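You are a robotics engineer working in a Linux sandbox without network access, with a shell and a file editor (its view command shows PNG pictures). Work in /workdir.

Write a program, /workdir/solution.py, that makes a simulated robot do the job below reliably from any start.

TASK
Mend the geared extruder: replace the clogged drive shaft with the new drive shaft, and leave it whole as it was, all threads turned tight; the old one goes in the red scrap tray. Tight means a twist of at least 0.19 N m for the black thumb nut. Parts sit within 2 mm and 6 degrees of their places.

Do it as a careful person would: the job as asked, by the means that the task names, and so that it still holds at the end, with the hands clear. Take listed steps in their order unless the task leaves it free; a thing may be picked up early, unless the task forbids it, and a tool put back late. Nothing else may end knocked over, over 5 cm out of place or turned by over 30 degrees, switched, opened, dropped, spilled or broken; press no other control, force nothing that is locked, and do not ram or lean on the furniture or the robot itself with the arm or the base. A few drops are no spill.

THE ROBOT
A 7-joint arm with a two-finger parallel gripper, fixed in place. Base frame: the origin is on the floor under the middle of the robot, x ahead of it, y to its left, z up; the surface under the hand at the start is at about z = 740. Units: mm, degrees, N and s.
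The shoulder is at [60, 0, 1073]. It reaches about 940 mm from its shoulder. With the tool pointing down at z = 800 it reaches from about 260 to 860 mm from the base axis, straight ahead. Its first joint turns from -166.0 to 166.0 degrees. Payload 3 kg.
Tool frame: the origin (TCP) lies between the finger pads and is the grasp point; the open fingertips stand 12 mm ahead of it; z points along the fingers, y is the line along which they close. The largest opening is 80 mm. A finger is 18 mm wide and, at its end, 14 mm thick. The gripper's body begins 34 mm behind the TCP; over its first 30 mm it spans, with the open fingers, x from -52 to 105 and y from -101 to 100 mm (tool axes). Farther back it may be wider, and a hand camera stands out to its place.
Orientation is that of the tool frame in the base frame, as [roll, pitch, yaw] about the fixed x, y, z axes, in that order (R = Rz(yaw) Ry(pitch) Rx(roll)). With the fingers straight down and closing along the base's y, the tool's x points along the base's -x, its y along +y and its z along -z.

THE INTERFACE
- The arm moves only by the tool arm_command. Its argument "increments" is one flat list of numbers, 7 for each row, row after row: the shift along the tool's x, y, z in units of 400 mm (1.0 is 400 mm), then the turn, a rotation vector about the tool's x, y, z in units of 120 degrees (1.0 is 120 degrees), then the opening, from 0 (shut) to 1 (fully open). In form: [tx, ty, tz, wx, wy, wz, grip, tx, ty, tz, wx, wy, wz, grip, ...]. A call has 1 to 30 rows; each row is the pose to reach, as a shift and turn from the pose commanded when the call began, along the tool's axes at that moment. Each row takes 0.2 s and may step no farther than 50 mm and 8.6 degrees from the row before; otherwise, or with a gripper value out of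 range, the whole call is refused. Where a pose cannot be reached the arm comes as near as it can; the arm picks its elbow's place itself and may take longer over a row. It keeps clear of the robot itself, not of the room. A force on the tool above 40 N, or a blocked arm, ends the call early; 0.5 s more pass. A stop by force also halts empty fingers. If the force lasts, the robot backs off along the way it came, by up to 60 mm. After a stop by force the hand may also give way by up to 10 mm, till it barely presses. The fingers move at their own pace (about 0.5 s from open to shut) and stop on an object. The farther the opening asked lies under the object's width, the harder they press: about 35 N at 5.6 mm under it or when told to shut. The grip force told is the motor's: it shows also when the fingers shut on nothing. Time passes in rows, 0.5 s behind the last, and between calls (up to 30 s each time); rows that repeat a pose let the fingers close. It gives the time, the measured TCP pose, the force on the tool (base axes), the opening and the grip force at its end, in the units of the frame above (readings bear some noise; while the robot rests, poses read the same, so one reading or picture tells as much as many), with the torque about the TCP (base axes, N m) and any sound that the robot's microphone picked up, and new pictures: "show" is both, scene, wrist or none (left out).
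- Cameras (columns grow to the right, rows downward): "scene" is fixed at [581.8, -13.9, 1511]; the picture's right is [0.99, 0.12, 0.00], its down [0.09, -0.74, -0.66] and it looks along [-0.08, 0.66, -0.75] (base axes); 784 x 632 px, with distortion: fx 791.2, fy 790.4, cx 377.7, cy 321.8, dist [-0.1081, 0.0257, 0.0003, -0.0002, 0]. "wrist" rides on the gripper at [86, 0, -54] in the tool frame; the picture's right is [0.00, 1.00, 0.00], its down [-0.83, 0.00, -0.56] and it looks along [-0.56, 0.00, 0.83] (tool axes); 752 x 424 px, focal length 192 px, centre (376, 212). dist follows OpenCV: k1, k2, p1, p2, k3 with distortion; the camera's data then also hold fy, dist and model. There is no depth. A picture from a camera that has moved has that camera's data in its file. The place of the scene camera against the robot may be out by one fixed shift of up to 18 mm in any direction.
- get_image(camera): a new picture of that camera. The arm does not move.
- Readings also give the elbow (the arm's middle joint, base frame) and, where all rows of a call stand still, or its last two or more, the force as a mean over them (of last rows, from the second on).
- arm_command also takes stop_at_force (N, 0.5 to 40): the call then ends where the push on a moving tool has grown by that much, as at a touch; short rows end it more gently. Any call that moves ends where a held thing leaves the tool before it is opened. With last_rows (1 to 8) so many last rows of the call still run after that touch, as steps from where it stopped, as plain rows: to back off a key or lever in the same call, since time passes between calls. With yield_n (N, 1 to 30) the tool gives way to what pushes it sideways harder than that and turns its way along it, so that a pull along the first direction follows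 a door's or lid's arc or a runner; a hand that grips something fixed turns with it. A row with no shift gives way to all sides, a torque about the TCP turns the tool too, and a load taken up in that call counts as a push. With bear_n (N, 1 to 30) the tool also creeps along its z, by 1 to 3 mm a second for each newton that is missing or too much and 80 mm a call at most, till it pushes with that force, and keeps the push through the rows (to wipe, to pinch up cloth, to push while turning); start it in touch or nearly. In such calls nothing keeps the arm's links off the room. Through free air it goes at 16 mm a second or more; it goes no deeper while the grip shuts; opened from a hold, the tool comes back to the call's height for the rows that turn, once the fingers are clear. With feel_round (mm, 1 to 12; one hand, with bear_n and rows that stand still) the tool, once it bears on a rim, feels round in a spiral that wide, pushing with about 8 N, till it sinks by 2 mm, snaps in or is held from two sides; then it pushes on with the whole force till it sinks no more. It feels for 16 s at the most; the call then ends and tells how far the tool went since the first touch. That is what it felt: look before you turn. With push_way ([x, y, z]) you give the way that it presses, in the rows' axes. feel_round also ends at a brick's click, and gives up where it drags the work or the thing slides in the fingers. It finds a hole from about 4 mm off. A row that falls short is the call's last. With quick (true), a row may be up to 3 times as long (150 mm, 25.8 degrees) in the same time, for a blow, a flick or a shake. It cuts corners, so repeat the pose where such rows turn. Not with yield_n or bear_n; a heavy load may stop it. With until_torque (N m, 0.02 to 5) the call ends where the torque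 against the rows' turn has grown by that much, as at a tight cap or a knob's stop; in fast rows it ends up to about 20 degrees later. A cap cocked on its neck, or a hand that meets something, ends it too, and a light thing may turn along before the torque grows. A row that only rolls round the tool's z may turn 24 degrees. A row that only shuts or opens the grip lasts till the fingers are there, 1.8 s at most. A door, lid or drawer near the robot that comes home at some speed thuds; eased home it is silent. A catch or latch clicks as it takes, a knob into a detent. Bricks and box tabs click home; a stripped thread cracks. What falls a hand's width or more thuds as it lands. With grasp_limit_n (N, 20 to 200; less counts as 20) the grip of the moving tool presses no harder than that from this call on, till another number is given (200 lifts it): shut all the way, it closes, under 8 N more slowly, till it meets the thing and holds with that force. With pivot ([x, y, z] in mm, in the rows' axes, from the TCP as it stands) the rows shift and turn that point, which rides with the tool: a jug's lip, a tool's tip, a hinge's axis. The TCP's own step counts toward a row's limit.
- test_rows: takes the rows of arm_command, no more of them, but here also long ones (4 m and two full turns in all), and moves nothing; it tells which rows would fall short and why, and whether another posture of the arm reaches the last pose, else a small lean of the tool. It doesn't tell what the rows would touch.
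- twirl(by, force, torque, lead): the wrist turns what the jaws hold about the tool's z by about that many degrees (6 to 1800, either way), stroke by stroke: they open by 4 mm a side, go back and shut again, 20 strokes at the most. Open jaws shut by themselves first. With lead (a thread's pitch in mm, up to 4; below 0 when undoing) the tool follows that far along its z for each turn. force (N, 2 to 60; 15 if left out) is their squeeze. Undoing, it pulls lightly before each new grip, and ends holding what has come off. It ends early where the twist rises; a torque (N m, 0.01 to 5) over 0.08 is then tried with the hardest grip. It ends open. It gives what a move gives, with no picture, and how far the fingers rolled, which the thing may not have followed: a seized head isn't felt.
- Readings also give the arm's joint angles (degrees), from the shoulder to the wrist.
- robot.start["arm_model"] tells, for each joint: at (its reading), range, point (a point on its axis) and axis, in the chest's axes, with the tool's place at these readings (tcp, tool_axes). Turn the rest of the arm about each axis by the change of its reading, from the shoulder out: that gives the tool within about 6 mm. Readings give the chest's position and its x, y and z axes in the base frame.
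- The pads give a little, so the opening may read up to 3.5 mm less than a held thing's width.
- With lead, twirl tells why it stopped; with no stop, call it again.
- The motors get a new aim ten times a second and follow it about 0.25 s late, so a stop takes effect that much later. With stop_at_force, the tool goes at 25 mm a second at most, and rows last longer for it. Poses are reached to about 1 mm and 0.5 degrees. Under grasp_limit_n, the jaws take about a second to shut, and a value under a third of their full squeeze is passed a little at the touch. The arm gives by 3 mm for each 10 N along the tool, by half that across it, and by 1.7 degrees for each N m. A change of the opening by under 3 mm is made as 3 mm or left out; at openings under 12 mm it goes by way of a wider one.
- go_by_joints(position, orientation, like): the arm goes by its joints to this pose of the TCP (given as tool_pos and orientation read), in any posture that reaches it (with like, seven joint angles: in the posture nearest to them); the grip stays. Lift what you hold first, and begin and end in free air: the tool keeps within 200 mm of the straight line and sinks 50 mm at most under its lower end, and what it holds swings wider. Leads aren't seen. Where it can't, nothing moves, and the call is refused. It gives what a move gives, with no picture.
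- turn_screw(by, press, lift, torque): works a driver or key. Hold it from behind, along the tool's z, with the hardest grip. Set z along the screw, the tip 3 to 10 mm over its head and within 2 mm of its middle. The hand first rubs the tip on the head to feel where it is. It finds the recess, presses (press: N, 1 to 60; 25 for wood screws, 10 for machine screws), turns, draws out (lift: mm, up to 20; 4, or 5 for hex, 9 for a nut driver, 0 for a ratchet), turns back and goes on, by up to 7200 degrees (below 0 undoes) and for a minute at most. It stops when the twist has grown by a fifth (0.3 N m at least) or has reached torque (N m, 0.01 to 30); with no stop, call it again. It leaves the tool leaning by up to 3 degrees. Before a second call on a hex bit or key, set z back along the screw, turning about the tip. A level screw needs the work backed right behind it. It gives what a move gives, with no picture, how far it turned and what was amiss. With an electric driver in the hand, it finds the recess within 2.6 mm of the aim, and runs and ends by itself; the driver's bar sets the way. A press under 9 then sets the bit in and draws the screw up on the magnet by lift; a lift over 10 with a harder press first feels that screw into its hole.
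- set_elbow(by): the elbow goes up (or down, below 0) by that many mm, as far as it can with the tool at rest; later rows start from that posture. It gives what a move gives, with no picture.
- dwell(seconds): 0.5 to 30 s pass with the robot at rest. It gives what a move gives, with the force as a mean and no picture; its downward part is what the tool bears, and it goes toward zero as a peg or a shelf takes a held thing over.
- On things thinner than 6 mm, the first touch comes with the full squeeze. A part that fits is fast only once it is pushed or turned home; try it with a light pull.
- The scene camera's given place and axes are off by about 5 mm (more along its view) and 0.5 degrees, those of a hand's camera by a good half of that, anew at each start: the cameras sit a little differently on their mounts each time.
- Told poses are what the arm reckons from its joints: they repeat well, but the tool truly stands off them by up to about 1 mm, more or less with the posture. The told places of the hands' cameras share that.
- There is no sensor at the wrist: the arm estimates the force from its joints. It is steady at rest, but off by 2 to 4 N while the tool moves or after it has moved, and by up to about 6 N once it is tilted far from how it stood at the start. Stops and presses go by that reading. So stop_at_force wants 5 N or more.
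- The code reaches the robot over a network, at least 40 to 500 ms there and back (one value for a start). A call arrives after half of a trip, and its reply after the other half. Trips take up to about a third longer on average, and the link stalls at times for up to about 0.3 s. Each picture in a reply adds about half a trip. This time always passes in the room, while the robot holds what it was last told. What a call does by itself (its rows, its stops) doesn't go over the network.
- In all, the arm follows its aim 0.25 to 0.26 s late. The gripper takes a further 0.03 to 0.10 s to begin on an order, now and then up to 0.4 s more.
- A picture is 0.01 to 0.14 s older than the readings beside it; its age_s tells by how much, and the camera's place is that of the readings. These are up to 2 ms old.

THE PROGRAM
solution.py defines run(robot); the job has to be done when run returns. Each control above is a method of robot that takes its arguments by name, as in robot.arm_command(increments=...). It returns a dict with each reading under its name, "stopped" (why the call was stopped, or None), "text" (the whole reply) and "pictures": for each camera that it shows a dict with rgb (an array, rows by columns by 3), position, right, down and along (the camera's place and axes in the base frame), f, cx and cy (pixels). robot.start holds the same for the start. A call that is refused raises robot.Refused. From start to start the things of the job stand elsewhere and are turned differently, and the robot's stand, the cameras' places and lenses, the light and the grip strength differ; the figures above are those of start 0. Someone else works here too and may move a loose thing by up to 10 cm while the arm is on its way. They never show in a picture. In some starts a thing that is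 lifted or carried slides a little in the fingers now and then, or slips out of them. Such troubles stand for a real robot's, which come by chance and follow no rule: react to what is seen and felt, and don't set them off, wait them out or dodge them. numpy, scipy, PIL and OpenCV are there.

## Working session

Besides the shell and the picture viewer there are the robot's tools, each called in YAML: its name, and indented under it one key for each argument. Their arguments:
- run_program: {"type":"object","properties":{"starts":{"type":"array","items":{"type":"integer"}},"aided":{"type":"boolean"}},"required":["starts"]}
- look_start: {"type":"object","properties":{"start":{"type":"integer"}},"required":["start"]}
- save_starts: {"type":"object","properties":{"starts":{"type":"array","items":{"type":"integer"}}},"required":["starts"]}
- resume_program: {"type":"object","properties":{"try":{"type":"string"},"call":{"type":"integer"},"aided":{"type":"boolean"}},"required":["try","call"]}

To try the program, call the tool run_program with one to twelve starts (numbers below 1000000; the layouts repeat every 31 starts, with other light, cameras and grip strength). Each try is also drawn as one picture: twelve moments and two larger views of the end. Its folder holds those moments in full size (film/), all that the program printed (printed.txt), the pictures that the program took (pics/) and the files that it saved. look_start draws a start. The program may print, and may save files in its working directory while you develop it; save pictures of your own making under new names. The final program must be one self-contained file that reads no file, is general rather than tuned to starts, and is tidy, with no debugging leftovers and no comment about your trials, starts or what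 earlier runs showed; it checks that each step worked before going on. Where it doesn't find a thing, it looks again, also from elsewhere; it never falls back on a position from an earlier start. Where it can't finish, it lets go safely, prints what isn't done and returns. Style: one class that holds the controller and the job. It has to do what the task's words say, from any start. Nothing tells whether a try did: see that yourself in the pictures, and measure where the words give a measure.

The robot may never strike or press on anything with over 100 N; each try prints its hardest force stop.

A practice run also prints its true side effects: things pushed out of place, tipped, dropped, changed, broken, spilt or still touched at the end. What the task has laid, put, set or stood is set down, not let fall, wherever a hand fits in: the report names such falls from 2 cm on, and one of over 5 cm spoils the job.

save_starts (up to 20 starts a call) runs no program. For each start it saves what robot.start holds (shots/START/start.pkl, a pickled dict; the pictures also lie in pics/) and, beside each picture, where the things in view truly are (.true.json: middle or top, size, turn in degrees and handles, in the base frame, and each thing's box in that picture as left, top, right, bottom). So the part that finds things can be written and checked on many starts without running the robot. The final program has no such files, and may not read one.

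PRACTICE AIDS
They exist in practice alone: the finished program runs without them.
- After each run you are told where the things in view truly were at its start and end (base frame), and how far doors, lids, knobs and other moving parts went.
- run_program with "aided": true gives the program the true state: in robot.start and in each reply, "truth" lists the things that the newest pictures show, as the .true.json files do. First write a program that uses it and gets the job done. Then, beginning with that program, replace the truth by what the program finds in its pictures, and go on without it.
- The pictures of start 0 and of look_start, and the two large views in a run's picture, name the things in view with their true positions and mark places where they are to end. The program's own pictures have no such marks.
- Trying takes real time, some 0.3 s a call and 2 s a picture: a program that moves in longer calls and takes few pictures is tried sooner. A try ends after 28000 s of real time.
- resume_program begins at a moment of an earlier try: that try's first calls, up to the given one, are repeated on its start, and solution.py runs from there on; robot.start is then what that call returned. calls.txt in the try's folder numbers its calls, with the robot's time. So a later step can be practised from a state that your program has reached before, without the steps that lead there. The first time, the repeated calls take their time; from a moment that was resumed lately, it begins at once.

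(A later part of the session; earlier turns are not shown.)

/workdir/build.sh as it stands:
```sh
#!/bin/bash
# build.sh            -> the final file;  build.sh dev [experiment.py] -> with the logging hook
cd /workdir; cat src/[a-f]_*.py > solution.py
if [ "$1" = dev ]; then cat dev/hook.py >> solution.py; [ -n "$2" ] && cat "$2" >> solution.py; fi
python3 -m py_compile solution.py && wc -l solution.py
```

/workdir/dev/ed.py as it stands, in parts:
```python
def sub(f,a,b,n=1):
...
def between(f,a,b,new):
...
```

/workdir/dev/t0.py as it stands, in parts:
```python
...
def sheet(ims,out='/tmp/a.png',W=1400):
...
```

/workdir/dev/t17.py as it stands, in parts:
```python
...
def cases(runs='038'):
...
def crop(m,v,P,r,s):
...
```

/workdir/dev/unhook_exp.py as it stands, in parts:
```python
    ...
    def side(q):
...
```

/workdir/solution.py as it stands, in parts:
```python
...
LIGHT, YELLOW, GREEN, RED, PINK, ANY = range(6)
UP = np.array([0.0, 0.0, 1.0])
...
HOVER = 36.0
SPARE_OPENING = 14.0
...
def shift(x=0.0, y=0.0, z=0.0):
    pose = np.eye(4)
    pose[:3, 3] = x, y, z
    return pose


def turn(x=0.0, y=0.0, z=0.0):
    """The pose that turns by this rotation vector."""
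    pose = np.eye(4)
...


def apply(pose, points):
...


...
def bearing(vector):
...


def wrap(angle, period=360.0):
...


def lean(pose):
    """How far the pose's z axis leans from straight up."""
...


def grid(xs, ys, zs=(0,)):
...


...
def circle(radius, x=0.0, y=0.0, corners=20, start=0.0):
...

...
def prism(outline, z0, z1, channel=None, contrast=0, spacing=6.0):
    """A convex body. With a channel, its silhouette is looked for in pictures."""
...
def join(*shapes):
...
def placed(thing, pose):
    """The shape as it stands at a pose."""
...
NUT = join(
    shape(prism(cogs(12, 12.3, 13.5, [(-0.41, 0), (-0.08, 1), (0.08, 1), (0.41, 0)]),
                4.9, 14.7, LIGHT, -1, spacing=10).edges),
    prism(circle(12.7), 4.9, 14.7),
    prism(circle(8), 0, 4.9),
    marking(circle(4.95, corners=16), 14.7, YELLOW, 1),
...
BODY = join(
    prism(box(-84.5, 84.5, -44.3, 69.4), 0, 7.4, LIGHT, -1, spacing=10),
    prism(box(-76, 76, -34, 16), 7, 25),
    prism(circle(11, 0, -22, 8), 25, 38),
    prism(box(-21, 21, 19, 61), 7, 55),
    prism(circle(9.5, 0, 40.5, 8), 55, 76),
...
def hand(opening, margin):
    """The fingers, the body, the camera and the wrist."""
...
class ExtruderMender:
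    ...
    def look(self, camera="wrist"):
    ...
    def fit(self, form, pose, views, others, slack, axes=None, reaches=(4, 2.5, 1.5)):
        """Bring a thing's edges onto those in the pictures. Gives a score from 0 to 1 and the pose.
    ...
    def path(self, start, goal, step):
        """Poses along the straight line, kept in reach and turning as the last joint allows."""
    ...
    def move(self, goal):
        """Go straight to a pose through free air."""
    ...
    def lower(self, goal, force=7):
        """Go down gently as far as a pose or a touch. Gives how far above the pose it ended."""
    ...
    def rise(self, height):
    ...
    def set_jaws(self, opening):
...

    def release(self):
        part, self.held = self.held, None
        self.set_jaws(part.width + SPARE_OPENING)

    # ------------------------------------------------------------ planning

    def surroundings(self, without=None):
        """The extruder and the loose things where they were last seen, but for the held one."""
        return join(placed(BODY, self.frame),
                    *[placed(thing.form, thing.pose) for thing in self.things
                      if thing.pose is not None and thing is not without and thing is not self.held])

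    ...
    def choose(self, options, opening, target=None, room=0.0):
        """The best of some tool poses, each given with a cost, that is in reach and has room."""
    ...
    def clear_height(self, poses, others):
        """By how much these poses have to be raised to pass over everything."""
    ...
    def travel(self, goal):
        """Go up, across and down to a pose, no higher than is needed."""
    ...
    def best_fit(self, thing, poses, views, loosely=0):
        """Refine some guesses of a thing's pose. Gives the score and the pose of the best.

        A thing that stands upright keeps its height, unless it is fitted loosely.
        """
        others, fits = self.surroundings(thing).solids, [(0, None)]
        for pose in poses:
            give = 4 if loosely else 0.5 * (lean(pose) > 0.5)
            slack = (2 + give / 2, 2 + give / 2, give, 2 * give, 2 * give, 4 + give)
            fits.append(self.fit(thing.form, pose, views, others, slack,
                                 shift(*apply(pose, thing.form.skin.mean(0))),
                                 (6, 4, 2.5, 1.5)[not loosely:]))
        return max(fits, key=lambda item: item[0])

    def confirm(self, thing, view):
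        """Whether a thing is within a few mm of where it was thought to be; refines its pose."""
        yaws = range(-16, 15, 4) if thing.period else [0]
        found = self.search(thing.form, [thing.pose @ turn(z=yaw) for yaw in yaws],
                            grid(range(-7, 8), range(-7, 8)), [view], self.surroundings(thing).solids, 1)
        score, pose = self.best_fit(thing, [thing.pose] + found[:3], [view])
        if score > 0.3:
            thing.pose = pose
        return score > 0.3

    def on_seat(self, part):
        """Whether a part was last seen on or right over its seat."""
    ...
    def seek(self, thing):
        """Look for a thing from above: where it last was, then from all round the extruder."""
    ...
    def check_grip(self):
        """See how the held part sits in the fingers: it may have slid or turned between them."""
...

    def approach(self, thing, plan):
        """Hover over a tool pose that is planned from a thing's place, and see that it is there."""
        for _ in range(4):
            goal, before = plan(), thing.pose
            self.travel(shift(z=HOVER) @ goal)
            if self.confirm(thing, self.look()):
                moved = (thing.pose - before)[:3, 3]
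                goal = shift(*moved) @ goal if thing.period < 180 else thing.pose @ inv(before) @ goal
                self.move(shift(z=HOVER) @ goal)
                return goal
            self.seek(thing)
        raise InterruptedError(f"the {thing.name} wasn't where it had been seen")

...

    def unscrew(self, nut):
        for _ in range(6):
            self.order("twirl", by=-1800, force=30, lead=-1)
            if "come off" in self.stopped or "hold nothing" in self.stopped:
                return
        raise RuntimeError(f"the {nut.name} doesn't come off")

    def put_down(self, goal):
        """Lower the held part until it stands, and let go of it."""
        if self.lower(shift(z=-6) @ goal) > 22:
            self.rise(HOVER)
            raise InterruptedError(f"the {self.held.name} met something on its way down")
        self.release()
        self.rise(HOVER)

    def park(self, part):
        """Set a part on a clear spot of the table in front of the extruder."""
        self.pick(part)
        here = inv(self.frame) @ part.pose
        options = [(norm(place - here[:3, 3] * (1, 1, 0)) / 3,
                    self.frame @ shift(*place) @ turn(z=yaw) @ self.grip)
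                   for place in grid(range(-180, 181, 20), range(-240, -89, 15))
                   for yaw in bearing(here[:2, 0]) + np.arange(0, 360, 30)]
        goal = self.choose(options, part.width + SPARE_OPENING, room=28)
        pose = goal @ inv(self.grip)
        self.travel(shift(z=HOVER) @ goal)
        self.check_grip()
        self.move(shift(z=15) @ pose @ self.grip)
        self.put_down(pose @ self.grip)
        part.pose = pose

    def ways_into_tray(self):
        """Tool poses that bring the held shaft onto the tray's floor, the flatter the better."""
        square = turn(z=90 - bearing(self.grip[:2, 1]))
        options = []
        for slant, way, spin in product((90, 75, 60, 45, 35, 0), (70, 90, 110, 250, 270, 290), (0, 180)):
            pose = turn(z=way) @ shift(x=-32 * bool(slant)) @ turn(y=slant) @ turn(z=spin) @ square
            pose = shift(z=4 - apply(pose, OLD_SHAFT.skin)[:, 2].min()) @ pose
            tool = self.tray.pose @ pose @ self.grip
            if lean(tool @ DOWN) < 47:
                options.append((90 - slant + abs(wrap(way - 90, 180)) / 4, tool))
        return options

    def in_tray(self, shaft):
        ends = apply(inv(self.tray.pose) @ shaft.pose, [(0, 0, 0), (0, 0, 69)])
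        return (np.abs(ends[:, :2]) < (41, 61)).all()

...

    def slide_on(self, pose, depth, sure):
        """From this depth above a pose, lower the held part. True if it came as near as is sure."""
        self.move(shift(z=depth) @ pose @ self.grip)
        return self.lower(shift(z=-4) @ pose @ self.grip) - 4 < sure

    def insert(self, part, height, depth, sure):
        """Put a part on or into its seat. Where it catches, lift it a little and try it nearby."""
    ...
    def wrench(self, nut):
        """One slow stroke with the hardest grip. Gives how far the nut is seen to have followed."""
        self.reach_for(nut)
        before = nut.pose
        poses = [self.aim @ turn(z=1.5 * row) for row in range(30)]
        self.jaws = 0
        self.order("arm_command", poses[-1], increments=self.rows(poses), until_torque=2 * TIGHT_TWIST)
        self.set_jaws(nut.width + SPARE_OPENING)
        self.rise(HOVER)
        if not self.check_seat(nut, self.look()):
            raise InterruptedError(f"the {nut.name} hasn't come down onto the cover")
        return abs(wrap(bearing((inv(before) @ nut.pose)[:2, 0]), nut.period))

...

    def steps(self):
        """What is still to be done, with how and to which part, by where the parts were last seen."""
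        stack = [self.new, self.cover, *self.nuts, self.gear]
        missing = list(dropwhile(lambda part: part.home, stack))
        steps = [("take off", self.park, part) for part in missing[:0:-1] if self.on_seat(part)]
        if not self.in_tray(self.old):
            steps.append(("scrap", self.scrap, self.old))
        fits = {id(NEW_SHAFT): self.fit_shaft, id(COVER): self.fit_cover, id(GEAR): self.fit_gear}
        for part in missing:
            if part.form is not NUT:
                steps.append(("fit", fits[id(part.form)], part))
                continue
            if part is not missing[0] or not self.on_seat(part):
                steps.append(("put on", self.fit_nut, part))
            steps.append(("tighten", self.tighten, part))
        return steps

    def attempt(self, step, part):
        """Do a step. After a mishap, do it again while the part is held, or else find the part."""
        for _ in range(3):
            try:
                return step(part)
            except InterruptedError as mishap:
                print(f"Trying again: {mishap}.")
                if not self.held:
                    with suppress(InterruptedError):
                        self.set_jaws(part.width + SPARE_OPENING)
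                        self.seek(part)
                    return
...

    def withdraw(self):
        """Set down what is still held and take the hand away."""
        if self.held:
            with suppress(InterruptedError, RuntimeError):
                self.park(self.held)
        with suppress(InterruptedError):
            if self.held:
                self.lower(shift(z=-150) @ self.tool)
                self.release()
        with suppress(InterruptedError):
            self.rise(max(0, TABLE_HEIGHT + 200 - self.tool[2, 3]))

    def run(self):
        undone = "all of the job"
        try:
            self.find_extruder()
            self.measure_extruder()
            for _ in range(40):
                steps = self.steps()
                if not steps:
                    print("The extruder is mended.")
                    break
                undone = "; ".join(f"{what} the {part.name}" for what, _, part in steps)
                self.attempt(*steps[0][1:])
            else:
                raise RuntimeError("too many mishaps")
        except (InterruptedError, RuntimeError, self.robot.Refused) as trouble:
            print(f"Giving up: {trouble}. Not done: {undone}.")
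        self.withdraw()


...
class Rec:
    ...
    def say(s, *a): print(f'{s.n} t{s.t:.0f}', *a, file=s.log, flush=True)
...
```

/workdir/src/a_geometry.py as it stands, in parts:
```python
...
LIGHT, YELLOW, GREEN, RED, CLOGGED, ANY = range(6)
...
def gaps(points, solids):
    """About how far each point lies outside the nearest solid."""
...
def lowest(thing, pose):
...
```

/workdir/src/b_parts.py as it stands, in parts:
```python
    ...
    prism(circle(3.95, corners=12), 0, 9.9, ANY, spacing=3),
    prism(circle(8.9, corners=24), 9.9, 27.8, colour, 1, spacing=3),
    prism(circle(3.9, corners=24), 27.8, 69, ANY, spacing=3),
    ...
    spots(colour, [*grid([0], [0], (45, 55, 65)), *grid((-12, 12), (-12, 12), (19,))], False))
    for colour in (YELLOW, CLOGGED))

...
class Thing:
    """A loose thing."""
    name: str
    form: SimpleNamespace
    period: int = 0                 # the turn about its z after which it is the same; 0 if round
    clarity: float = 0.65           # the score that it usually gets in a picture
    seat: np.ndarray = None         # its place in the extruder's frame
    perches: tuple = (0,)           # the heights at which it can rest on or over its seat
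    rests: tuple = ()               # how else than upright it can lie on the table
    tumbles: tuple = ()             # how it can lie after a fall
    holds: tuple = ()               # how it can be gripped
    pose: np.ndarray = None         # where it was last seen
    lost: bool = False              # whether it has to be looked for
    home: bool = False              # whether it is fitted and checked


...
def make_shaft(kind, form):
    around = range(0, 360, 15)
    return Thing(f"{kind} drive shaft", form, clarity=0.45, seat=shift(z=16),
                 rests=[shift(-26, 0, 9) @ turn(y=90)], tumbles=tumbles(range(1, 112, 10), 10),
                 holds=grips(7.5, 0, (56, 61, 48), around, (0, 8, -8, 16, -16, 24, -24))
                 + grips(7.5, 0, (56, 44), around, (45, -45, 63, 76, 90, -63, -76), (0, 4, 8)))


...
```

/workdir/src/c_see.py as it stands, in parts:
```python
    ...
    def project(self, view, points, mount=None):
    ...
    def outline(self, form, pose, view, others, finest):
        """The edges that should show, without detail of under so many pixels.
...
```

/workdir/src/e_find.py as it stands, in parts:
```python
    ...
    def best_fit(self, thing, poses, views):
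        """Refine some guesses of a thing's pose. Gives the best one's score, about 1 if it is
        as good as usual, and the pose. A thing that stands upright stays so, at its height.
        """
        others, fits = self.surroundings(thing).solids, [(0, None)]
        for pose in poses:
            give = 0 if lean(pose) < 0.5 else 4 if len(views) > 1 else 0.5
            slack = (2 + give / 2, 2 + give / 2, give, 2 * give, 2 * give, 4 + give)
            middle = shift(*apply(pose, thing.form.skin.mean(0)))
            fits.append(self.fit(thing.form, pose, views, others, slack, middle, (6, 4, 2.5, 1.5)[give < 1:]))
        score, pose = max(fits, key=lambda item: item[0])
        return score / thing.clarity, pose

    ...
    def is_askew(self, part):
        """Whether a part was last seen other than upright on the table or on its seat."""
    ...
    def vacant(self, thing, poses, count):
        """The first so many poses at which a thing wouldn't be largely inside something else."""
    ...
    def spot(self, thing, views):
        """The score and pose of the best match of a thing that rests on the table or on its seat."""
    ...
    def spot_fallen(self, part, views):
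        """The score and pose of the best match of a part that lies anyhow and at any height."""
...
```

```bash
cd /workdir; cat dev/hook.py dev/drop.py dev/ed.py dev/t0.py dev/t17.py dev/t18.py dev/lg; ls runs | tail -50; ls /tmp/src_037
```

```text
# ---- development only
import pickle, time, traceback, sys, re
class Rec:
    def __init__(s, robot):
        s.r = robot; s.start = robot.start; s.Refused = robot.Refused; s.n = 0; s.truth = {}; s.t = 0
        s.log = open('log.txt', 'w'); s.f = open('rec.pkl', 'wb'); pickle.dump(('start', {}, robot.start), s.f); s.see(robot.start)
    def see(s, o):
        s.t = o.get('time_s', s.t)
        if o.get('truth'): s.truth = o['truth']
    def say(s, *a): print(f'{s.n} t{s.t:.0f}', *a, file=s.log, flush=True)
    def __getattr__(s, name):
        def call(**kw):
            s.n += 1
            try: o = getattr(s.r, name)(**kw)
            except s.Refused as e:
                pickle.dump((name, kw, str(e)), s.f); s.say(name, 'REFUSED', str(e)[:200]); raise
            pickle.dump((name, kw, o), s.f); s.f.flush(); s.see(o)
            if name == 'test_rows': s.say(name, o['text'][:300])
            elif name != 'get_image':
                m = s.m; p = np.array(o['tool_pos']); p = apply(inv(m.frame), p) if m.frame is not None else p
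                s.say('  ', sys._getframe(3).f_code.co_name + '>' + sys._getframe(2).f_code.co_name, name[:5], p.round(1), 'q7', o['joint angles'][6], 'F', o['contact_force'], 'op', o['opening'],
                      re.sub('stopped in (row \\d+): the force on the tool changed.*', r'TOUCH', o['stopped'] or '')[:60], [l[-70:] for l in o['text'].split('\n') if l.startswith(('out of', 'fingers rolled', 'sound', 'heard', 'felt'))] or '')
            return o
        return call
def _wrap():
    C = ExtruderMender
    def rel(s, T): 
        L = inv(s.frame) @ T; return f'{L[:3,3].round(1)} yaw {bearing(L[:2,0]):.1f} lean {lean(L):.1f}'
    def true(s, th):
        key = {'big': 'big white', 'lef': 'thumb nut', 'rig': 'thumb nut', 'bea': 'cover', 'clo': 'clogged', 'new': 'new drive', 'scr': 'tray'}[th.name[:3]]
        h = {'big': 12.5, 'lef': 7.5, 'rig': 7.5, 'bea': 5, 'clo': 34.5, 'new': 34.5, 'scr': 27}[th.name[:3]]
        c = [t for t in s.robot.truth if key in t['name']]
        if not c or th.pose is None: return ''
        me = apply(th.pose, [0, 0, h]); t = min(c, key=lambda t: norm(me - t.get('centre', t.get('top'))))
        return f"err {((me - t.get('centre', t.get('top'))) @ s.frame[:3,:3]).round(1)} true yaw {wrap(t['yaw'] - bearing(s.frame[:2,0])):.0f} tilt {t.get('tilt')}"
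    fit, adopt, grip, carry, meas = C.fit, C.best_fit, C.check_grip, C.attempt, C.measure_extruder
    def fit2(s, *a, **k):
        r = fit(s, *a, **k); s.sc.append(round(float(r[0]), 2)); return r
    def adopt2(s, th, *a):
        s.sc = []; r = adopt(s, th, *a)
        s.robot.say(sys._getframe(1).f_code.co_name.upper(), th.name, s.sc, *((rel(s, r[1]), true(s, SimpleNamespace(name=th.name, pose=r[1]))) if r[1] is not None else ())); return r
    def grip2(s):
        s.sc = []; g = s.grip; grip(s); d = inv(s.grip) @ g
        s.robot.say('GRIP', s.held.name, s.sc, 'moved', d[:3, 3].round(1), rotvec(d).round(1), true(s, s.held))
    def carry2(s, d, p):
        s.robot.say('CARRY', p.name, d.__name__); return carry(s, d, p)
    def meas2(s):
        meas(s); s.robot.say('FRAME', s.frame[:3, 3].round(2), round(bearing(s.frame[:2, 0]), 2), s.mount.round(2), 'CARD', rel(s, s.card.pose) if s.card.pose is not None else None)
    C.fit, C.best_fit, C.check_grip, C.attempt, C.measure_extruder, C.sc = fit2, adopt2, grip2, carry2, meas2, []
_wrap()
def run(robot):
    np.set_printoptions(suppress=True)
    r = Rec(robot)
    import builtins
    globals()['print'] = lambda *a, **k: (builtins.print(*a, **k), k or r.say('SAY', *a))
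    if 'arm_model' not in r.start: r.start = {**r.start, 'arm_model': {'point': [[60.3, 0, 0]]}}
    r.m = ExtruderMender(r)
    try: EXPERIMENT(r.m, r) if 'EXPERIMENT' in globals() else r.m.run()
    except Exception: print(traceback.format_exc()[-900:])
    print('t', r.t, 'calls', r.n, 'cpu', round(time.process_time()))


# ---- development only: lets carried parts fall, to practise the recovery
DROP = SimpleNamespace(left=None, rng=None, chance=1.0, most=99, names=None, done=[], span=(10, 220))
def _drops():
    C = ExtruderMender; follow, pick = C.follow, C.pick
    def pick2(s, part):
        fresh = not s.held; pick(s, part)
        if DROP.rng is None: DROP.rng = np.random.default_rng(int(abs(s.robot.start['pictures']['scene']['position'][0]) * 1000) % 99991)
        if fresh:
            key = (part.name, s.on_seat(part))
            go = DROP.rng.random() < DROP.chance and len(DROP.done) < DROP.most and key not in DROP.done and (DROP.names is None or any(n in part.name for n in DROP.names))
            DROP.left = DROP.rng.uniform(*DROP.span) if go else None; DROP.key = key
    def follow2(s, goal, step, **options):
        if not s.held or DROP.left is None or options: return follow(s, goal, step, **options)
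        length = norm(goal[:3, 3] - s.aim[:3, 3])
        if length < DROP.left:
            DROP.left -= length; return follow(s, goal, step, **options)
        poses = s.path(s.aim, goal, step); k = min(int(len(poses) * DROP.left / length), 24)
        poses = (poses + poses[-1:] * 3)[:k + 4]; rows = np.reshape(s.rows(poses), (-1, 7)); rows[k + 1:, 6] = (s.held.width + 5) / 80
        part = s.held; DROP.left = None; DROP.done.append(DROP.key)
        s.robot.say('DROP', part.name, (inv(s.frame) @ poses[k] @ inv(s.grip))[:3, 3].round())
        s.held = None; s.order('arm_command', poses[-1], increments=rows.ravel().tolist()); s.held = part
        s.set_jaws(0)
        s.held = None; raise InterruptedError('no fall')
    C.follow, C.pick = follow2, pick2
_drops()
def sub(f,a,b,n=1):
    s=open(f).read(); assert a in s,(f,a); open(f,'w').write(s.replace(a,b) if n==0 else s.replace(a,b,n))
def between(f,a,b,new):
    s=open(f).read(); i=s.index(a); j=s.index(b,i) if b else len(s); open(f,'w').write(s[:i]+new+s[j:])
A,B,C,D,E,F=['/workdir/src/'+x+'.py' for x in('a_geometry','b_parts','c_see','d_move','e_find','f_job')]
H='/workdir/dev/hook.py'
import pickle,json,glob,time,sys,re
exec(''.join(open(f).read() for f in sorted(glob.glob('/workdir/src/[a-f]_*.py'))))
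np.set_printoptions(suppress=True,precision=2,linewidth=170)
class Fake:
    class Refused(Exception): pass
def records(run):
    f=open(f'/workdir/runs/{run}/rec.pkl','rb'); out=[]
    while True:
        try: out.append(pickle.load(f))
        except EOFError: return out
def setup(run):
    """a mender with the frame and mount of that try, and its wrist views by call number"""
    rec=records(run); r=Fake(); r.start=rec[0][2]; m=ExtruderMender(r); views={}
    log=open(f'/workdir/runs/{run}/log.txt').read(); k=re.search(r'FRAME \[(.*?)\] (\S+) \[(.*?)\]',log)
    if k: m.frame=shift(*map(float,k[1].split()))@turn(z=float(k[2])); m.mount=np.array(k[3].split(),float)
    for i,(name,kw,o) in enumerate(rec):
        if isinstance(o,str) or name=='test_rows': continue
        if name=='get_image':
            if 'wrist' in o['pictures']:
                v=views[i]=m.view(o['pictures']['wrist'],m.tool); v.truth=o.get('truth'); v.opening=m.opening
        else: m.note(o)
    return m,views
def truth(m,v,key):
    return [(apply(inv(m.frame),t.get('centre',t.get('top'))).round(1),round(wrap(t['yaw']-bearing(m.frame[:2,0]))),t.get('tilt')) for t in v.truth if key in t['name']]
def draw(s,items,view,scale=4,pad=15,others=(),dots=True):
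    pts=[(s.project(view,s.outline(t,T,view,others,2)[0])) for t,T in items]; A=np.vstack(pts)
    if not len(A): return np.zeros((9,9,3),'u1')
    lo=np.maximum(A.min(0).astype(int)-pad,0); hi=np.minimum(A.max(0).astype(int)+pad,view.rgb.shape[1::-1])
    im=cv2.resize((255*(view.rgb[lo[1]:hi[1],lo[0]:hi[0]].clip(0,255)/255)**.6).astype('u1'),None,fx=scale,fy=scale,interpolation=cv2.INTER_CUBIC)
    if dots:
      for p in (A-lo+.5)*scale-.5: cv2.circle(im,tuple(np.rint(p).astype(int)),1,(255,0,255),-1)
    return im
def sheet(ims,out='/tmp/a.png',W=1400):
    rows=[];row=[];w=0
    for im in ims:
        im=im[:,:W]
        if w+im.shape[1]>W and row: rows.append(row);row=[];w=0
        row.append(im);w+=im.shape[1]
    rows.append(row); R=[]
    for row in rows:
        h=max(i.shape[0] for i in row); r=np.hstack([cv2.copyMakeBorder(i,0,h-i.shape[0],0,0,0) for i in row]); R.append(cv2.copyMakeBorder(r,0,0,0,W-r.shape[1],0))
    cv2.imwrite(out,np.vstack(R)[...,::-1])
exec(open('/workdir/dev/t0.py').read())
import os
def cases(runs='038'):
    for d in sorted(glob.glob(f'/workdir/runs/{runs}_start*')):
        fs=sorted(glob.glob(d+'/case*.pkl'),key=lambda f:int(re.search(r'case(\d+)',f)[1]))
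        if not fs: continue
        m,V=setup(os.path.basename(d))
        for f in fs:
            c=pickle.load(open(f,'rb'))[1]
            for th in m.things: th.pose=None if c['known'].get(th.name,c['known']['instruction card']) is None else np.array(c['known'].get(th.name,c['known']['instruction card']))
            part=[t for t in m.things if t.name==c['part']][0]
            yield d[-2:]+':'+str(c['calls'][0]),m,part,[V[i] for i in c['calls']],c
def crop(m,v,P,r,s):
    p=m.project(v,np.array(P,float)).astype(int); im=cv2.copyMakeBorder(v.rgb,r,r,r,r,0); p=np.clip(p,0,v.size-1); im=im[p[1]:p[1]+2*r,p[0]:p[0]+2*r]
    return cv2.resize((255*(im.clip(0,255)/255)**.6).astype('u1'),None,fx=s,fy=s,interpolation=cv2.INTER_CUBIC)
if __name__=='__main__':
    ims=[]
    for name,m,part,views,c in cases():
        t=c['truth']
        if part.form is GEAR: print(name,[np.percentile(v.colours[(*m.pixels(v,m.project(v,np.array(t['centre'])+np.c_[circle(11),np.zeros(20)])),LIGHT)],[20,50]).round(2) for v in views],[round((v.colours[...,0]>.25).mean(),2) for v in views])
        if part.form is NUT and t['tilt']>5: ims+=[crop(m,v,t['centre'],22,5) for v in views[:2]]
        if part.form is GEAR and t['tilt']>5: ims+=[crop(m,v,t['centre'],55,3) for v in views[:2]]
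    sheet(sorted(ims,key=len))
__name__='x'
exec(open('/workdir/dev/t17.py').read())
H = {'big': 12.5, 'lef': 7.5, 'rig': 7.5, 'bea': 5, 'clo': 34.5, 'new': 34.5}
def rep(m,part,r,c):
    if r[1] is None: return '0 none'
    P=apply(r[1],[0,0,H[part.name[:3]]]); e=norm(P-c['truth']['centre'])
    return f"{r[0]:.2f} e{e:5.1f} tilt{lean(r[1]):4.0f}"+(f' at {apply(inv(m.frame),P).round()}' if e>20 else '')
want=sys.argv[1:]
for name,m,part,views,c in cases():
    if not any(w in part.name or w==name for w in want): continue
    views=views[::-1]; t=time.time(); a=m.spot(part,views); t1=time.time(); b=m.spot_fallen(part,views) if a[0]<.8 or name in want else (0,None)
    print(name,part.name[:5],'T',c['truth']['tilt'],'|',rep(m,part,a,c),f'{t1-t:.0f}s |',rep(m,part,b,c),f'{time.time()-t1:.0f}s',flush=True)
#!/bin/bash
grep -v "move>follow\|set_jaws" /workdir/runs/$1/log.txt | sed 's/ arm_c//; s/  */ /g; s/lower>follow/low/; s/drive shaft/shaft/; s/thumb nut/nut/; s/the twist at the wrist rose to the torque asked for/TORQUE/; s/fingers rolled/rolled/' | cut -c1-${2:-160}
019_start26
020_start11
021_start11
022_start11
022_start42
023_start11
023_start42
024_start19
025_start11
025_start42
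026_start42
027_start0
027_start16
028_start0
028_start1
028_start13
028_start16
029_start1
030_start0
031_start0
032_start0
033_start0
034_start0
035_start1
035_start11
035_start12
035_start13
035_start16
035_start18
035_start23
035_start30
036_start23
037_start33
037_start34
037_start35
037_start43
037_start44
037_start49
037_start54
037_start61
038_start34
038_start35
038_start36
038_start37
038_start38
038_start39
038_start40
038_start41
039_start44
040_start44
a_geometry.py
b_parts.py
c_see.py
d_move.py
e_find.py
f_job.py
```

```bash
cd /workdir/dev; cat > t19.py <<'EOF'
__name__='x'
exec(open('/workdir/dev/t17.py').read())
ims=[]
for name,m,part,views,c in cases():
    t=c['truth']
    if 'shaft' in part.name:
        for v in views:
            im=crop(m,v,t['centre'],28,4); cv2.putText(im,name+part.name[:1],(2,14),0,.5,(0,255,255)); ims.append(im)
sheet(ims,W=1344)
EOF
OMP_NUM_THREADS=1 python3 t19.py
```

```text
(no output)
```

View /tmp/a.png

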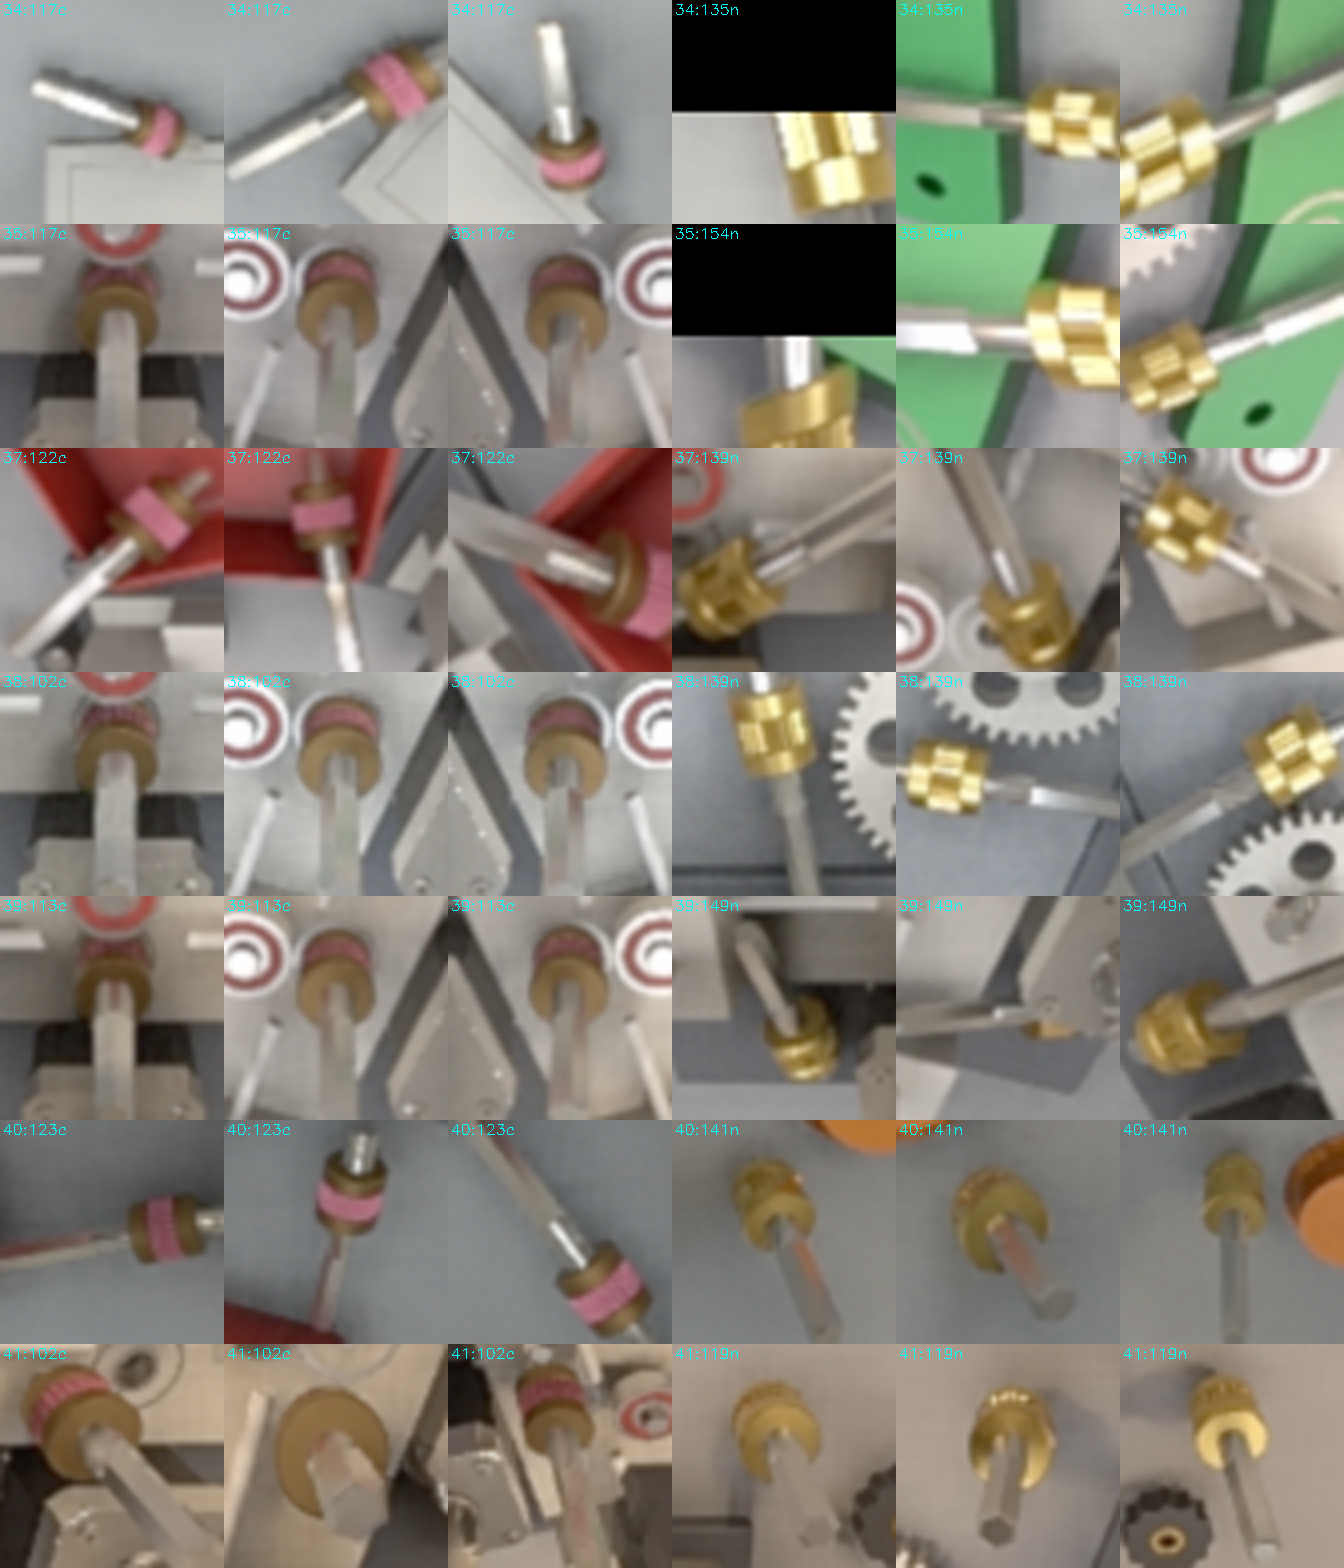

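```bash
cd /workdir/dev; cat > /tmp/e1.py <<'EOF'
from ed import *
sub(B,'''    prism(circle(8.9, corners=24), 9.9, 27.8, colour, 1, spacing=3),''','''    prism(circle(8.9, corners=24), 9.9, 27.8, *rim, spacing=3),''')
sub(B,'''    for colour in (YELLOW, CLOGGED))''','''    for colour, rim in ((YELLOW, (YELLOW, 1)), (CLOGGED, (ANY, 0))))''')
sub(D,'''        """The extruder and the loose things where they were last seen, but for the held one."""
        return join(placed(BODY, self.frame),
                    *[placed(thing.form, thing.pose) for thing in self.things
                      if thing.pose is not None and thing is not without and thing is not self.held])''',
'''        """The extruder and the loose things whose places are known, but for the held one."""
        return join(placed(BODY, self.frame),
                    *[placed(thing.form, thing.pose) for thing in self.things
                      if thing.pose is not None and not thing.lost and thing not in (without, self.held)])''')
sub(E,'''        score, pose = max(fits, key=lambda item: item[0])
        return score / thing.clarity, pose''','''        score, pose = max(fits, key=lambda item: item[0] * len(self.vacant(thing, item[1:], 1)), default=(0, None))
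        return score / thing.clarity, pose''')
sub(E,'''others, fits = self.surroundings(thing).solids, [(0, None)]''','''others, fits = self.surroundings(thing).solids, []''')
between(E,'''            fits.append(self.fit(thing.form, pose, views, others, slack, middle''','''    def confirm''','''            score, pose = self.fit(thing.form, pose, views, others, slack, middle, (6, 4, 2.5, 1.5)[give < 1:])
            fits += [(score / thing.clarity, pose) for pose in self.vacant(thing, [pose], 1)]
        return max(fits, key=lambda item: item[0], default=(0, None))

''')
sub(B,'''    holds: tuple = ()               # how it can be gripped
''','''    holds: tuple = ()               # how it can be gripped
    leans: tuple = (-26, 55)        # how far the hand can lean either way as it sets it down
''')
sub(B,'''clarity=0.45, seat=shift(z=16),''','''clarity=0.45, seat=shift(z=16), leans=(-50, 80),''')
between(F,'''    def approach''','''    def unscrew''','''    def approach(self, thing, goal):
        """Hover over a tool pose that is planned from a thing's place, and see that it is there.

        Gives the pose, corrected by what is seen.
        """
        before = thing.pose
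        self.travel(shift(z=HOVER) @ goal)
        if not self.confirm(thing, self.look()):
            raise InterruptedError(f"the {thing.name} isn't where it was last seen")
        moved = (thing.pose - before)[:3, 3]
        goal = shift(*moved) @ goal if thing.period < 180 else thing.pose @ inv(before) @ goal
        self.move(shift(z=HOVER) @ goal)
        return goal

    def reach_for(self, part):
        """Bring the open fingers round a part. Gives how they will hold it."""
        options = []
        for cost, hold, width in part.holds:
            tool = part.pose @ hold
            cost += sum(30 * (tool[:3, 1] @ line) ** 8 for line in self.failed_grips)
            options.append((cost, tool, width + SPARE_OPENING))
        goal, self.jaws = self.choose(options, part)
        self.width = self.jaws - SPARE_OPENING
        goal = self.approach(part, goal)
        if self.lower(goal) > 3:
            self.give_up_grip(f"the fingers met something over the {part.name}")
        x, _, z = (inv(goal) @ self.tool)[:3, 3]
        return inv(part.pose) @ goal @ shift(x, 0, z)

    def give_up_grip(self, why):
        """Back away from a part. The next grip will come from another side."""
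        self.failed_grips.append(self.tool[:3, 1])
        self.release()
        raise InterruptedError(why)

    def pick(self, part):
        """Grip a part, unless it is held already. A nut on its stud is unscrewed first."""
        if self.held:
            return
        grip = self.reach_for(part)
        off = (inv(self.frame) @ part.pose - part.seat)[:3, 3]
        if norm(off) < 1.5:
            part.seat[:3, 3] += off
        if part.form is NUT and self.on_seat(part):
            self.unscrew(part)
        self.set_jaws(0)
        if abs(self.opening - self.width + 1) > 2.5:
            self.give_up_grip(f"the fingers didn't close on the {part.name}")
        self.held, self.grip, self.failed_grips = part, grip, []
        part.pose, part.home = self.tool @ inv(grip), False

''')
sub(D,'''    def release(self):
        self.held = None
        self.set_jaws(self.width + SPARE_OPENING)
''','''    def release(self):
        """Open the fingers and lift them off."""
        self.held = None
        self.set_jaws(self.width + SPARE_OPENING)
        self.rise(HOVER)
''')
between(F,'''    def put_down''','''    def ways_into_tray''','''    def put_down(self, goal):
        """From over a tool pose, lower the held part until it stands, and let go of it."""
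        part, pose = self.held, goal @ inv(self.grip)
        self.check_grip()
        self.move(shift(z=HOVER) @ pose @ self.grip)
        self.rise(15 - HOVER)
        if self.lower(shift(z=-6) @ pose @ self.grip) > 22:
            self.rise(HOVER)
            raise InterruptedError(f"the {part.name} met something on its way down")
        self.release()
        part.pose, part.lost = pose, self.leaning(pose)

    def park(self, part):
        """Set a part on a clear spot in front of the extruder, as upright as the hand can."""
        self.pick(part)
        here, opening = inv(self.frame) @ part.pose, self.width + SPARE_OPENING
        tilt = bearing([-self.grip[2, 2], self.grip[2, 0]])
        tool = self.grip @ turn(y=np.clip(tilt, *part.leans) - tilt)
        under = min(lowest(part.form, tool @ inv(self.grip)), lowest(hand(round(opening), 2), tool) - 0.1)
        options = [(norm(place - here[:3, 3] * (1, 1, 0)) / 3,
                    self.frame @ shift(*place - under * UP) @ turn(z=yaw) @ tool, opening)
                   for place in grid(range(-180, 181, 20), range(-240, -89, 15))
                   for yaw in bearing(here[:2, 0]) + np.arange(0, 360, 30)]
        goal, _ = self.choose(options, room=28)
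        self.travel(shift(z=HOVER) @ goal)
        self.put_down(goal)

'''.replace('self.leaning(pose)','lean(pose) > 3'))
sub(F,'''options.append((90 - slant + abs(wrap(way - 90, 180)) / 4, tool))''','''options.append((90 - slant + abs(wrap(way - 90, 180)) / 4, tool, self.width + SPARE_OPENING))''')
between(F,'''    def in_tray''','''    def slide_on''','''    def is_scrapped(self):
        """Whether the old shaft was last seen in the tray."""
        if self.tray.lost or self.old.lost or self.old is self.held:
            return False
        ends = apply(inv(self.tray.pose) @ self.old.pose, [(0, 0, 0), (0, 0, 69)])
        return (np.abs(ends[:, :2]) < (41, 61)).all()

    def scrap(self, shaft):
        """Lay the shaft in the tray, and see where it has come to rest."""
        self.pick(shaft)
        self.put_down(self.approach(self.tray, self.choose(self.ways_into_tray())[0]))
        self.seek(shaft)

    def present(self, part, height):
        """Bring a part over its seat. Gives the pose that it is to have at this height."""
        self.pick(part)
        seat = self.frame @ shift(z=height) @ part.seat
        goal, _ = self.choose([(0, seat @ turn(z=yaw) @ self.grip, self.width + SPARE_OPENING)
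                               for yaw in range(0, 360, part.period or 15)])
        self.travel(shift(z=self.clear_height([goal], self.surroundings())) @ goal)
        return goal @ inv(self.grip)

''')
sub(F,'''        self.release()
        self.rise(HOVER)
        view = self.look()''','''        self.release()
        view = self.look()''')
sub(F,'''        self.set_jaws(nut.width + SPARE_OPENING)
        self.rise(HOVER)
''','''        self.release()
''')
between(F,'''    def steps''','''    def withdraw''','''    def steps(self):
        """What is still to be done, with how and to which thing, by where things were last seen."""
        stack = [self.new, self.cover, *self.nuts, self.gear]
        missing = list(dropwhile(lambda part: part.home, stack))
        astray = [part for part in missing if part is self.held or self.is_askew(part)]
        steps = [("set aside", self.park, part) for part in astray]
        steps += [("take off", self.park, part) for part in missing[:0:-1]
                  if self.on_seat(part) and part not in astray]
        if not self.is_scrapped():
            steps.append(("scrap", self.scrap, self.old))
        fits = {self.new: self.fit_shaft, self.cover: self.fit_cover, self.gear: self.fit_gear}
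        for part in missing:
            if part in fits or part is not missing[0] or not self.on_seat(part):
                steps.append(("fit", fits.get(part, self.fit_nut), part))
            if part in self.nuts:
                steps.append(("tighten", self.tighten, part))
        steps.sort(key=lambda step: step[2] is not self.held)
        return [("find", self.seek, thing) for thing in self.things if thing.lost] + steps

    def attempt(self, step, thing):
        """Do a step. After a mishap its thing has to be looked for, unless it is still held."""
        try:
            step(thing)
        except InterruptedError as mishap:
            print(f"Mishap: {mishap}.")
            thing.lost = thing is not self.held

''')
sub(F,'''            for _ in range(40):''','''            for _ in range(50):''')
sub('/workdir/dev/drop.py','s.held.width','s.width')
sub(H,"s.robot.say('CARRY', p.name, d.__name__)","s.robot.say('STEP', d.__name__, p.name)")
EOF
python3 - <<'EOF'
import sys; sys.path.insert(0,'/workdir/dev'); exec(open('/tmp/e1.py').read())
EOF
cd /workdir; ./build.sh dev; python3 -m pyflakes solution.py 2>&1 | head; cd dev; (OMP_NUM_THREADS=1 timeout 550 python3 t18.py clogged > /tmp/o1 2>&1 & OMP_NUM_THREADS=1 timeout 550 python3 t18.py new > /tmp/o2 2>&1; wait); cat /tmp/o1 /tmp/o2
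```

```text
1247 solution.py
python3.13: No module named pyflakes
34:117 clogg T 90 | 0.89 e  1.1 tilt  85 11s | 0 none 0s
35:117 clogg T 0 | 1.16 e  0.8 tilt   0 13s | 0 none 0s
37:122 clogg T 53 | 0.68 e 24.5 tilt 106 at [ 58. -80.  10.] 13s | 0.78 e 77.2 tilt  53 at [-17. -76.  11.] 31s
38:102 clogg T 0 | 1.22 e  1.0 tilt   0 12s | 0 none 0s
39:113 clogg T 0 | 1.17 e  1.0 tilt   0 12s | 0 none 0s
40:123 clogg T 90 | 0.91 e  0.4 tilt  92 11s | 0 none 0s
41:102 clogg T 0 | 0.60 e200.2 tilt  98 at [201.  71.  12.] 11s | 1.23 e  1.2 tilt   0 30s
34:135 new d T 81 | 0.83 e  2.0 tilt  86 13s | 0 none 0s
35:154 new d T 78 | 0.57 e 20.5 tilt  96 at [ -23. -111.    5.] 13s | 0.96 e  1.0 tilt  79 31s
37:139 new d T 78 | 0.53 e134.4 tilt  92 at [-154.   -2.    8.] 12s | 1.01 e  1.1 tilt  76 28s
38:139 new d T 87 | 0.91 e  0.2 tilt  88 13s | 0 none 0s
39:149 new d T 67 | 0.71 e  5.6 tilt  81 12s | 1.16 e  2.3 tilt  70 24s
40:141 new d T 0 | 1.13 e  1.1 tilt   0 10s | 0 none 0s
41:119 new d T 0 | 1.17 e  1.3 tilt   0 12s | 0 none 0s
```

```bash
cd /workdir/dev; cat > t20.py <<'EOF'
__name__='x'
exec(open('/workdir/dev/t17.py').read())
for name,m,part,views,c in cases():
    if name!=sys.argv[1]: continue
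    views=views[::-1]
    print({t.name[:5]:None if t.pose is None else apply(inv(m.frame),t.pose[:3,3]).round() for t in m.things}, apply(inv(m.frame),c['truth']['centre']))
    b=m.spot_fallen(part,views); print(b[0])
    ims=[]
    for v in views:
        im=(255*(v.rgb.clip(0,255)/255)**.6).astype('u1').copy()
        for p in m.project(v,m.outline(part.form,b[1],v,m.surroundings(part).solids,2)[0]): im[int(p[1]+.5),int(p[0]+.5)]=(255,0,255)
        ims.append(im)
    sheet(ims,W=1504)
EOF
OMP_NUM_THREADS=1 python3 t20.py 37:122
```

```text
{'big g': array([-72., -80.,   5.]), 'left ': array([-135.,   -6.,    1.]), 'right': array([127., -88.,   1.]), 'beari': array([-120., -165.,    0.]), 'clogg': None, 'new d': array([-150.,  -46.,    0.]), 'scrap': array([  13., -105.,    0.]), 'card': array([-31., 185.,   0.])} [ 57.71 -62.8   28.1 ]
0.775946066233101
```

View /tmp/a.png

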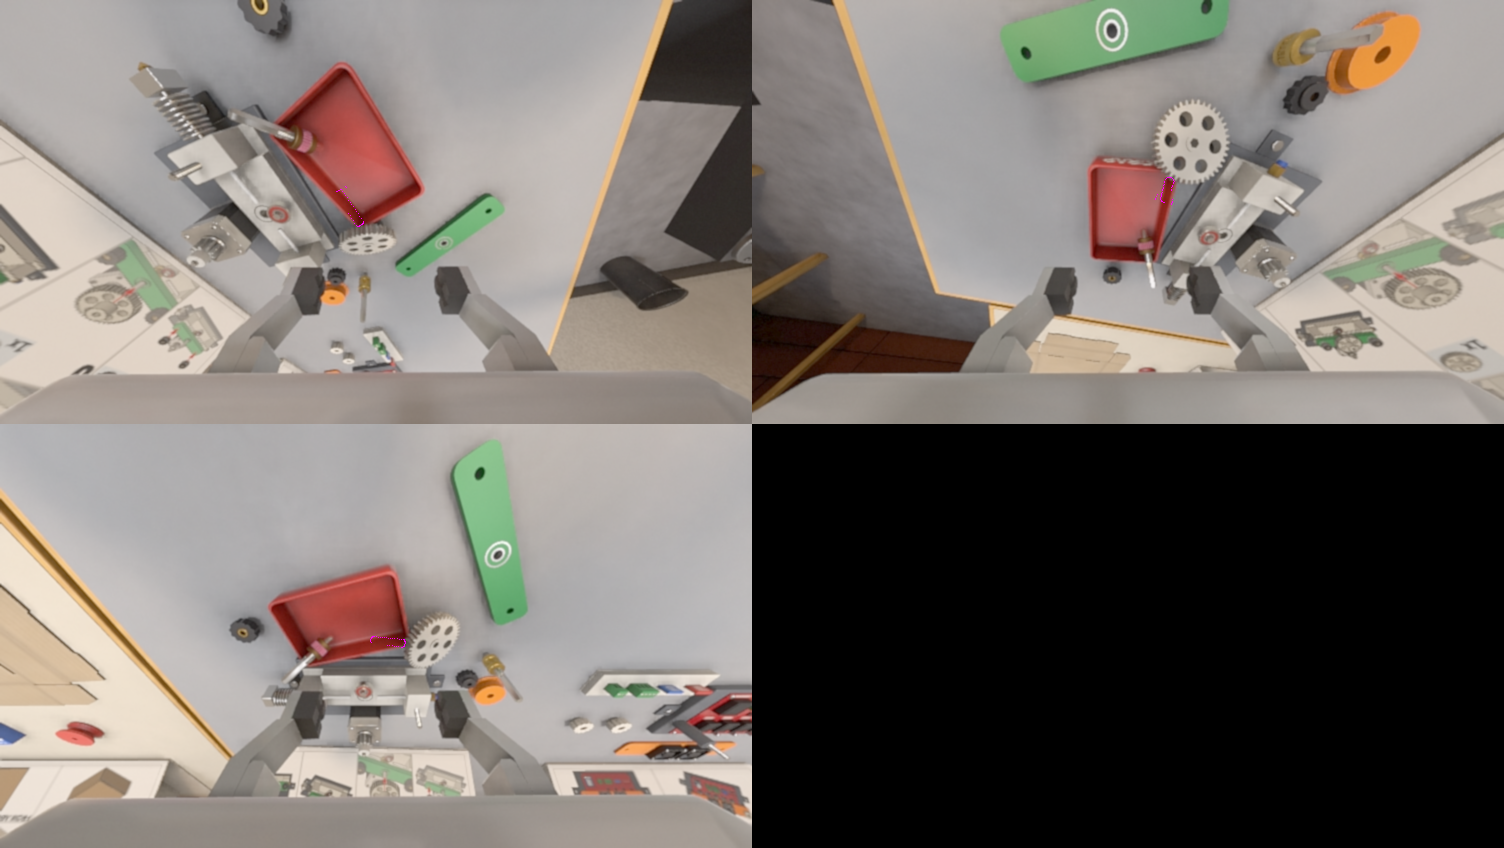

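```bash
cd /workdir/dev; python3 - <<'EOF'
from ed import *
between(E,'''    def vacant''','''    def spot(self''','''    def vacant(self, thing, poses, count):
        """The first so many poses at which a thing wouldn't be sunk in the table or in something else."""
        skin, others = thing.form.skin, self.surroundings(thing).solids
        return list(islice((pose for pose in poses if lowest(thing.form, pose) > self.frame[2, 3] - 7
                            and np.median(gaps(apply(pose, (skin + skin.mean(0)) / 2), others)) > 0), count))

''')
EOF
(OMP_NUM_THREADS=1 timeout 550 python3 t18.py 37:122 41:102 34:117 > /tmp/o1 2>&1 & OMP_NUM_THREADS=1 timeout 550 python3 t18.py 35:154 37:139 39:149 > /tmp/o2 2>&1; wait); cat /tmp/o1 /tmp/o2; cd ..; ./build.sh dev
```

```text
34:117 clogg T 90 | 0.89 e  1.1 tilt  85 11s | 0.76 e  7.1 tilt  87 31s
37:122 clogg T 53 | 0.68 e 24.5 tilt 106 at [ 58. -80.  10.] 12s | 0.77 e 25.5 tilt  90 at [ 66. -80.  11.] 31s
41:102 clogg T 0 | 0.60 e200.2 tilt  98 at [201.  71.  12.] 9s | 1.23 e  1.2 tilt   0 25s
35:154 new d T 78 | 0.57 e 20.5 tilt  96 at [ -23. -111.    5.] 13s | 0.96 e  1.0 tilt  79 30s
37:139 new d T 78 | 0.53 e134.4 tilt  92 at [-154.   -2.    8.] 12s | 1.01 e  1.1 tilt  76 28s
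39:149 new d T 67 | 0.71 e  5.6 tilt  81 11s | 1.16 e  2.3 tilt  70 19s
1248 solution.py
```

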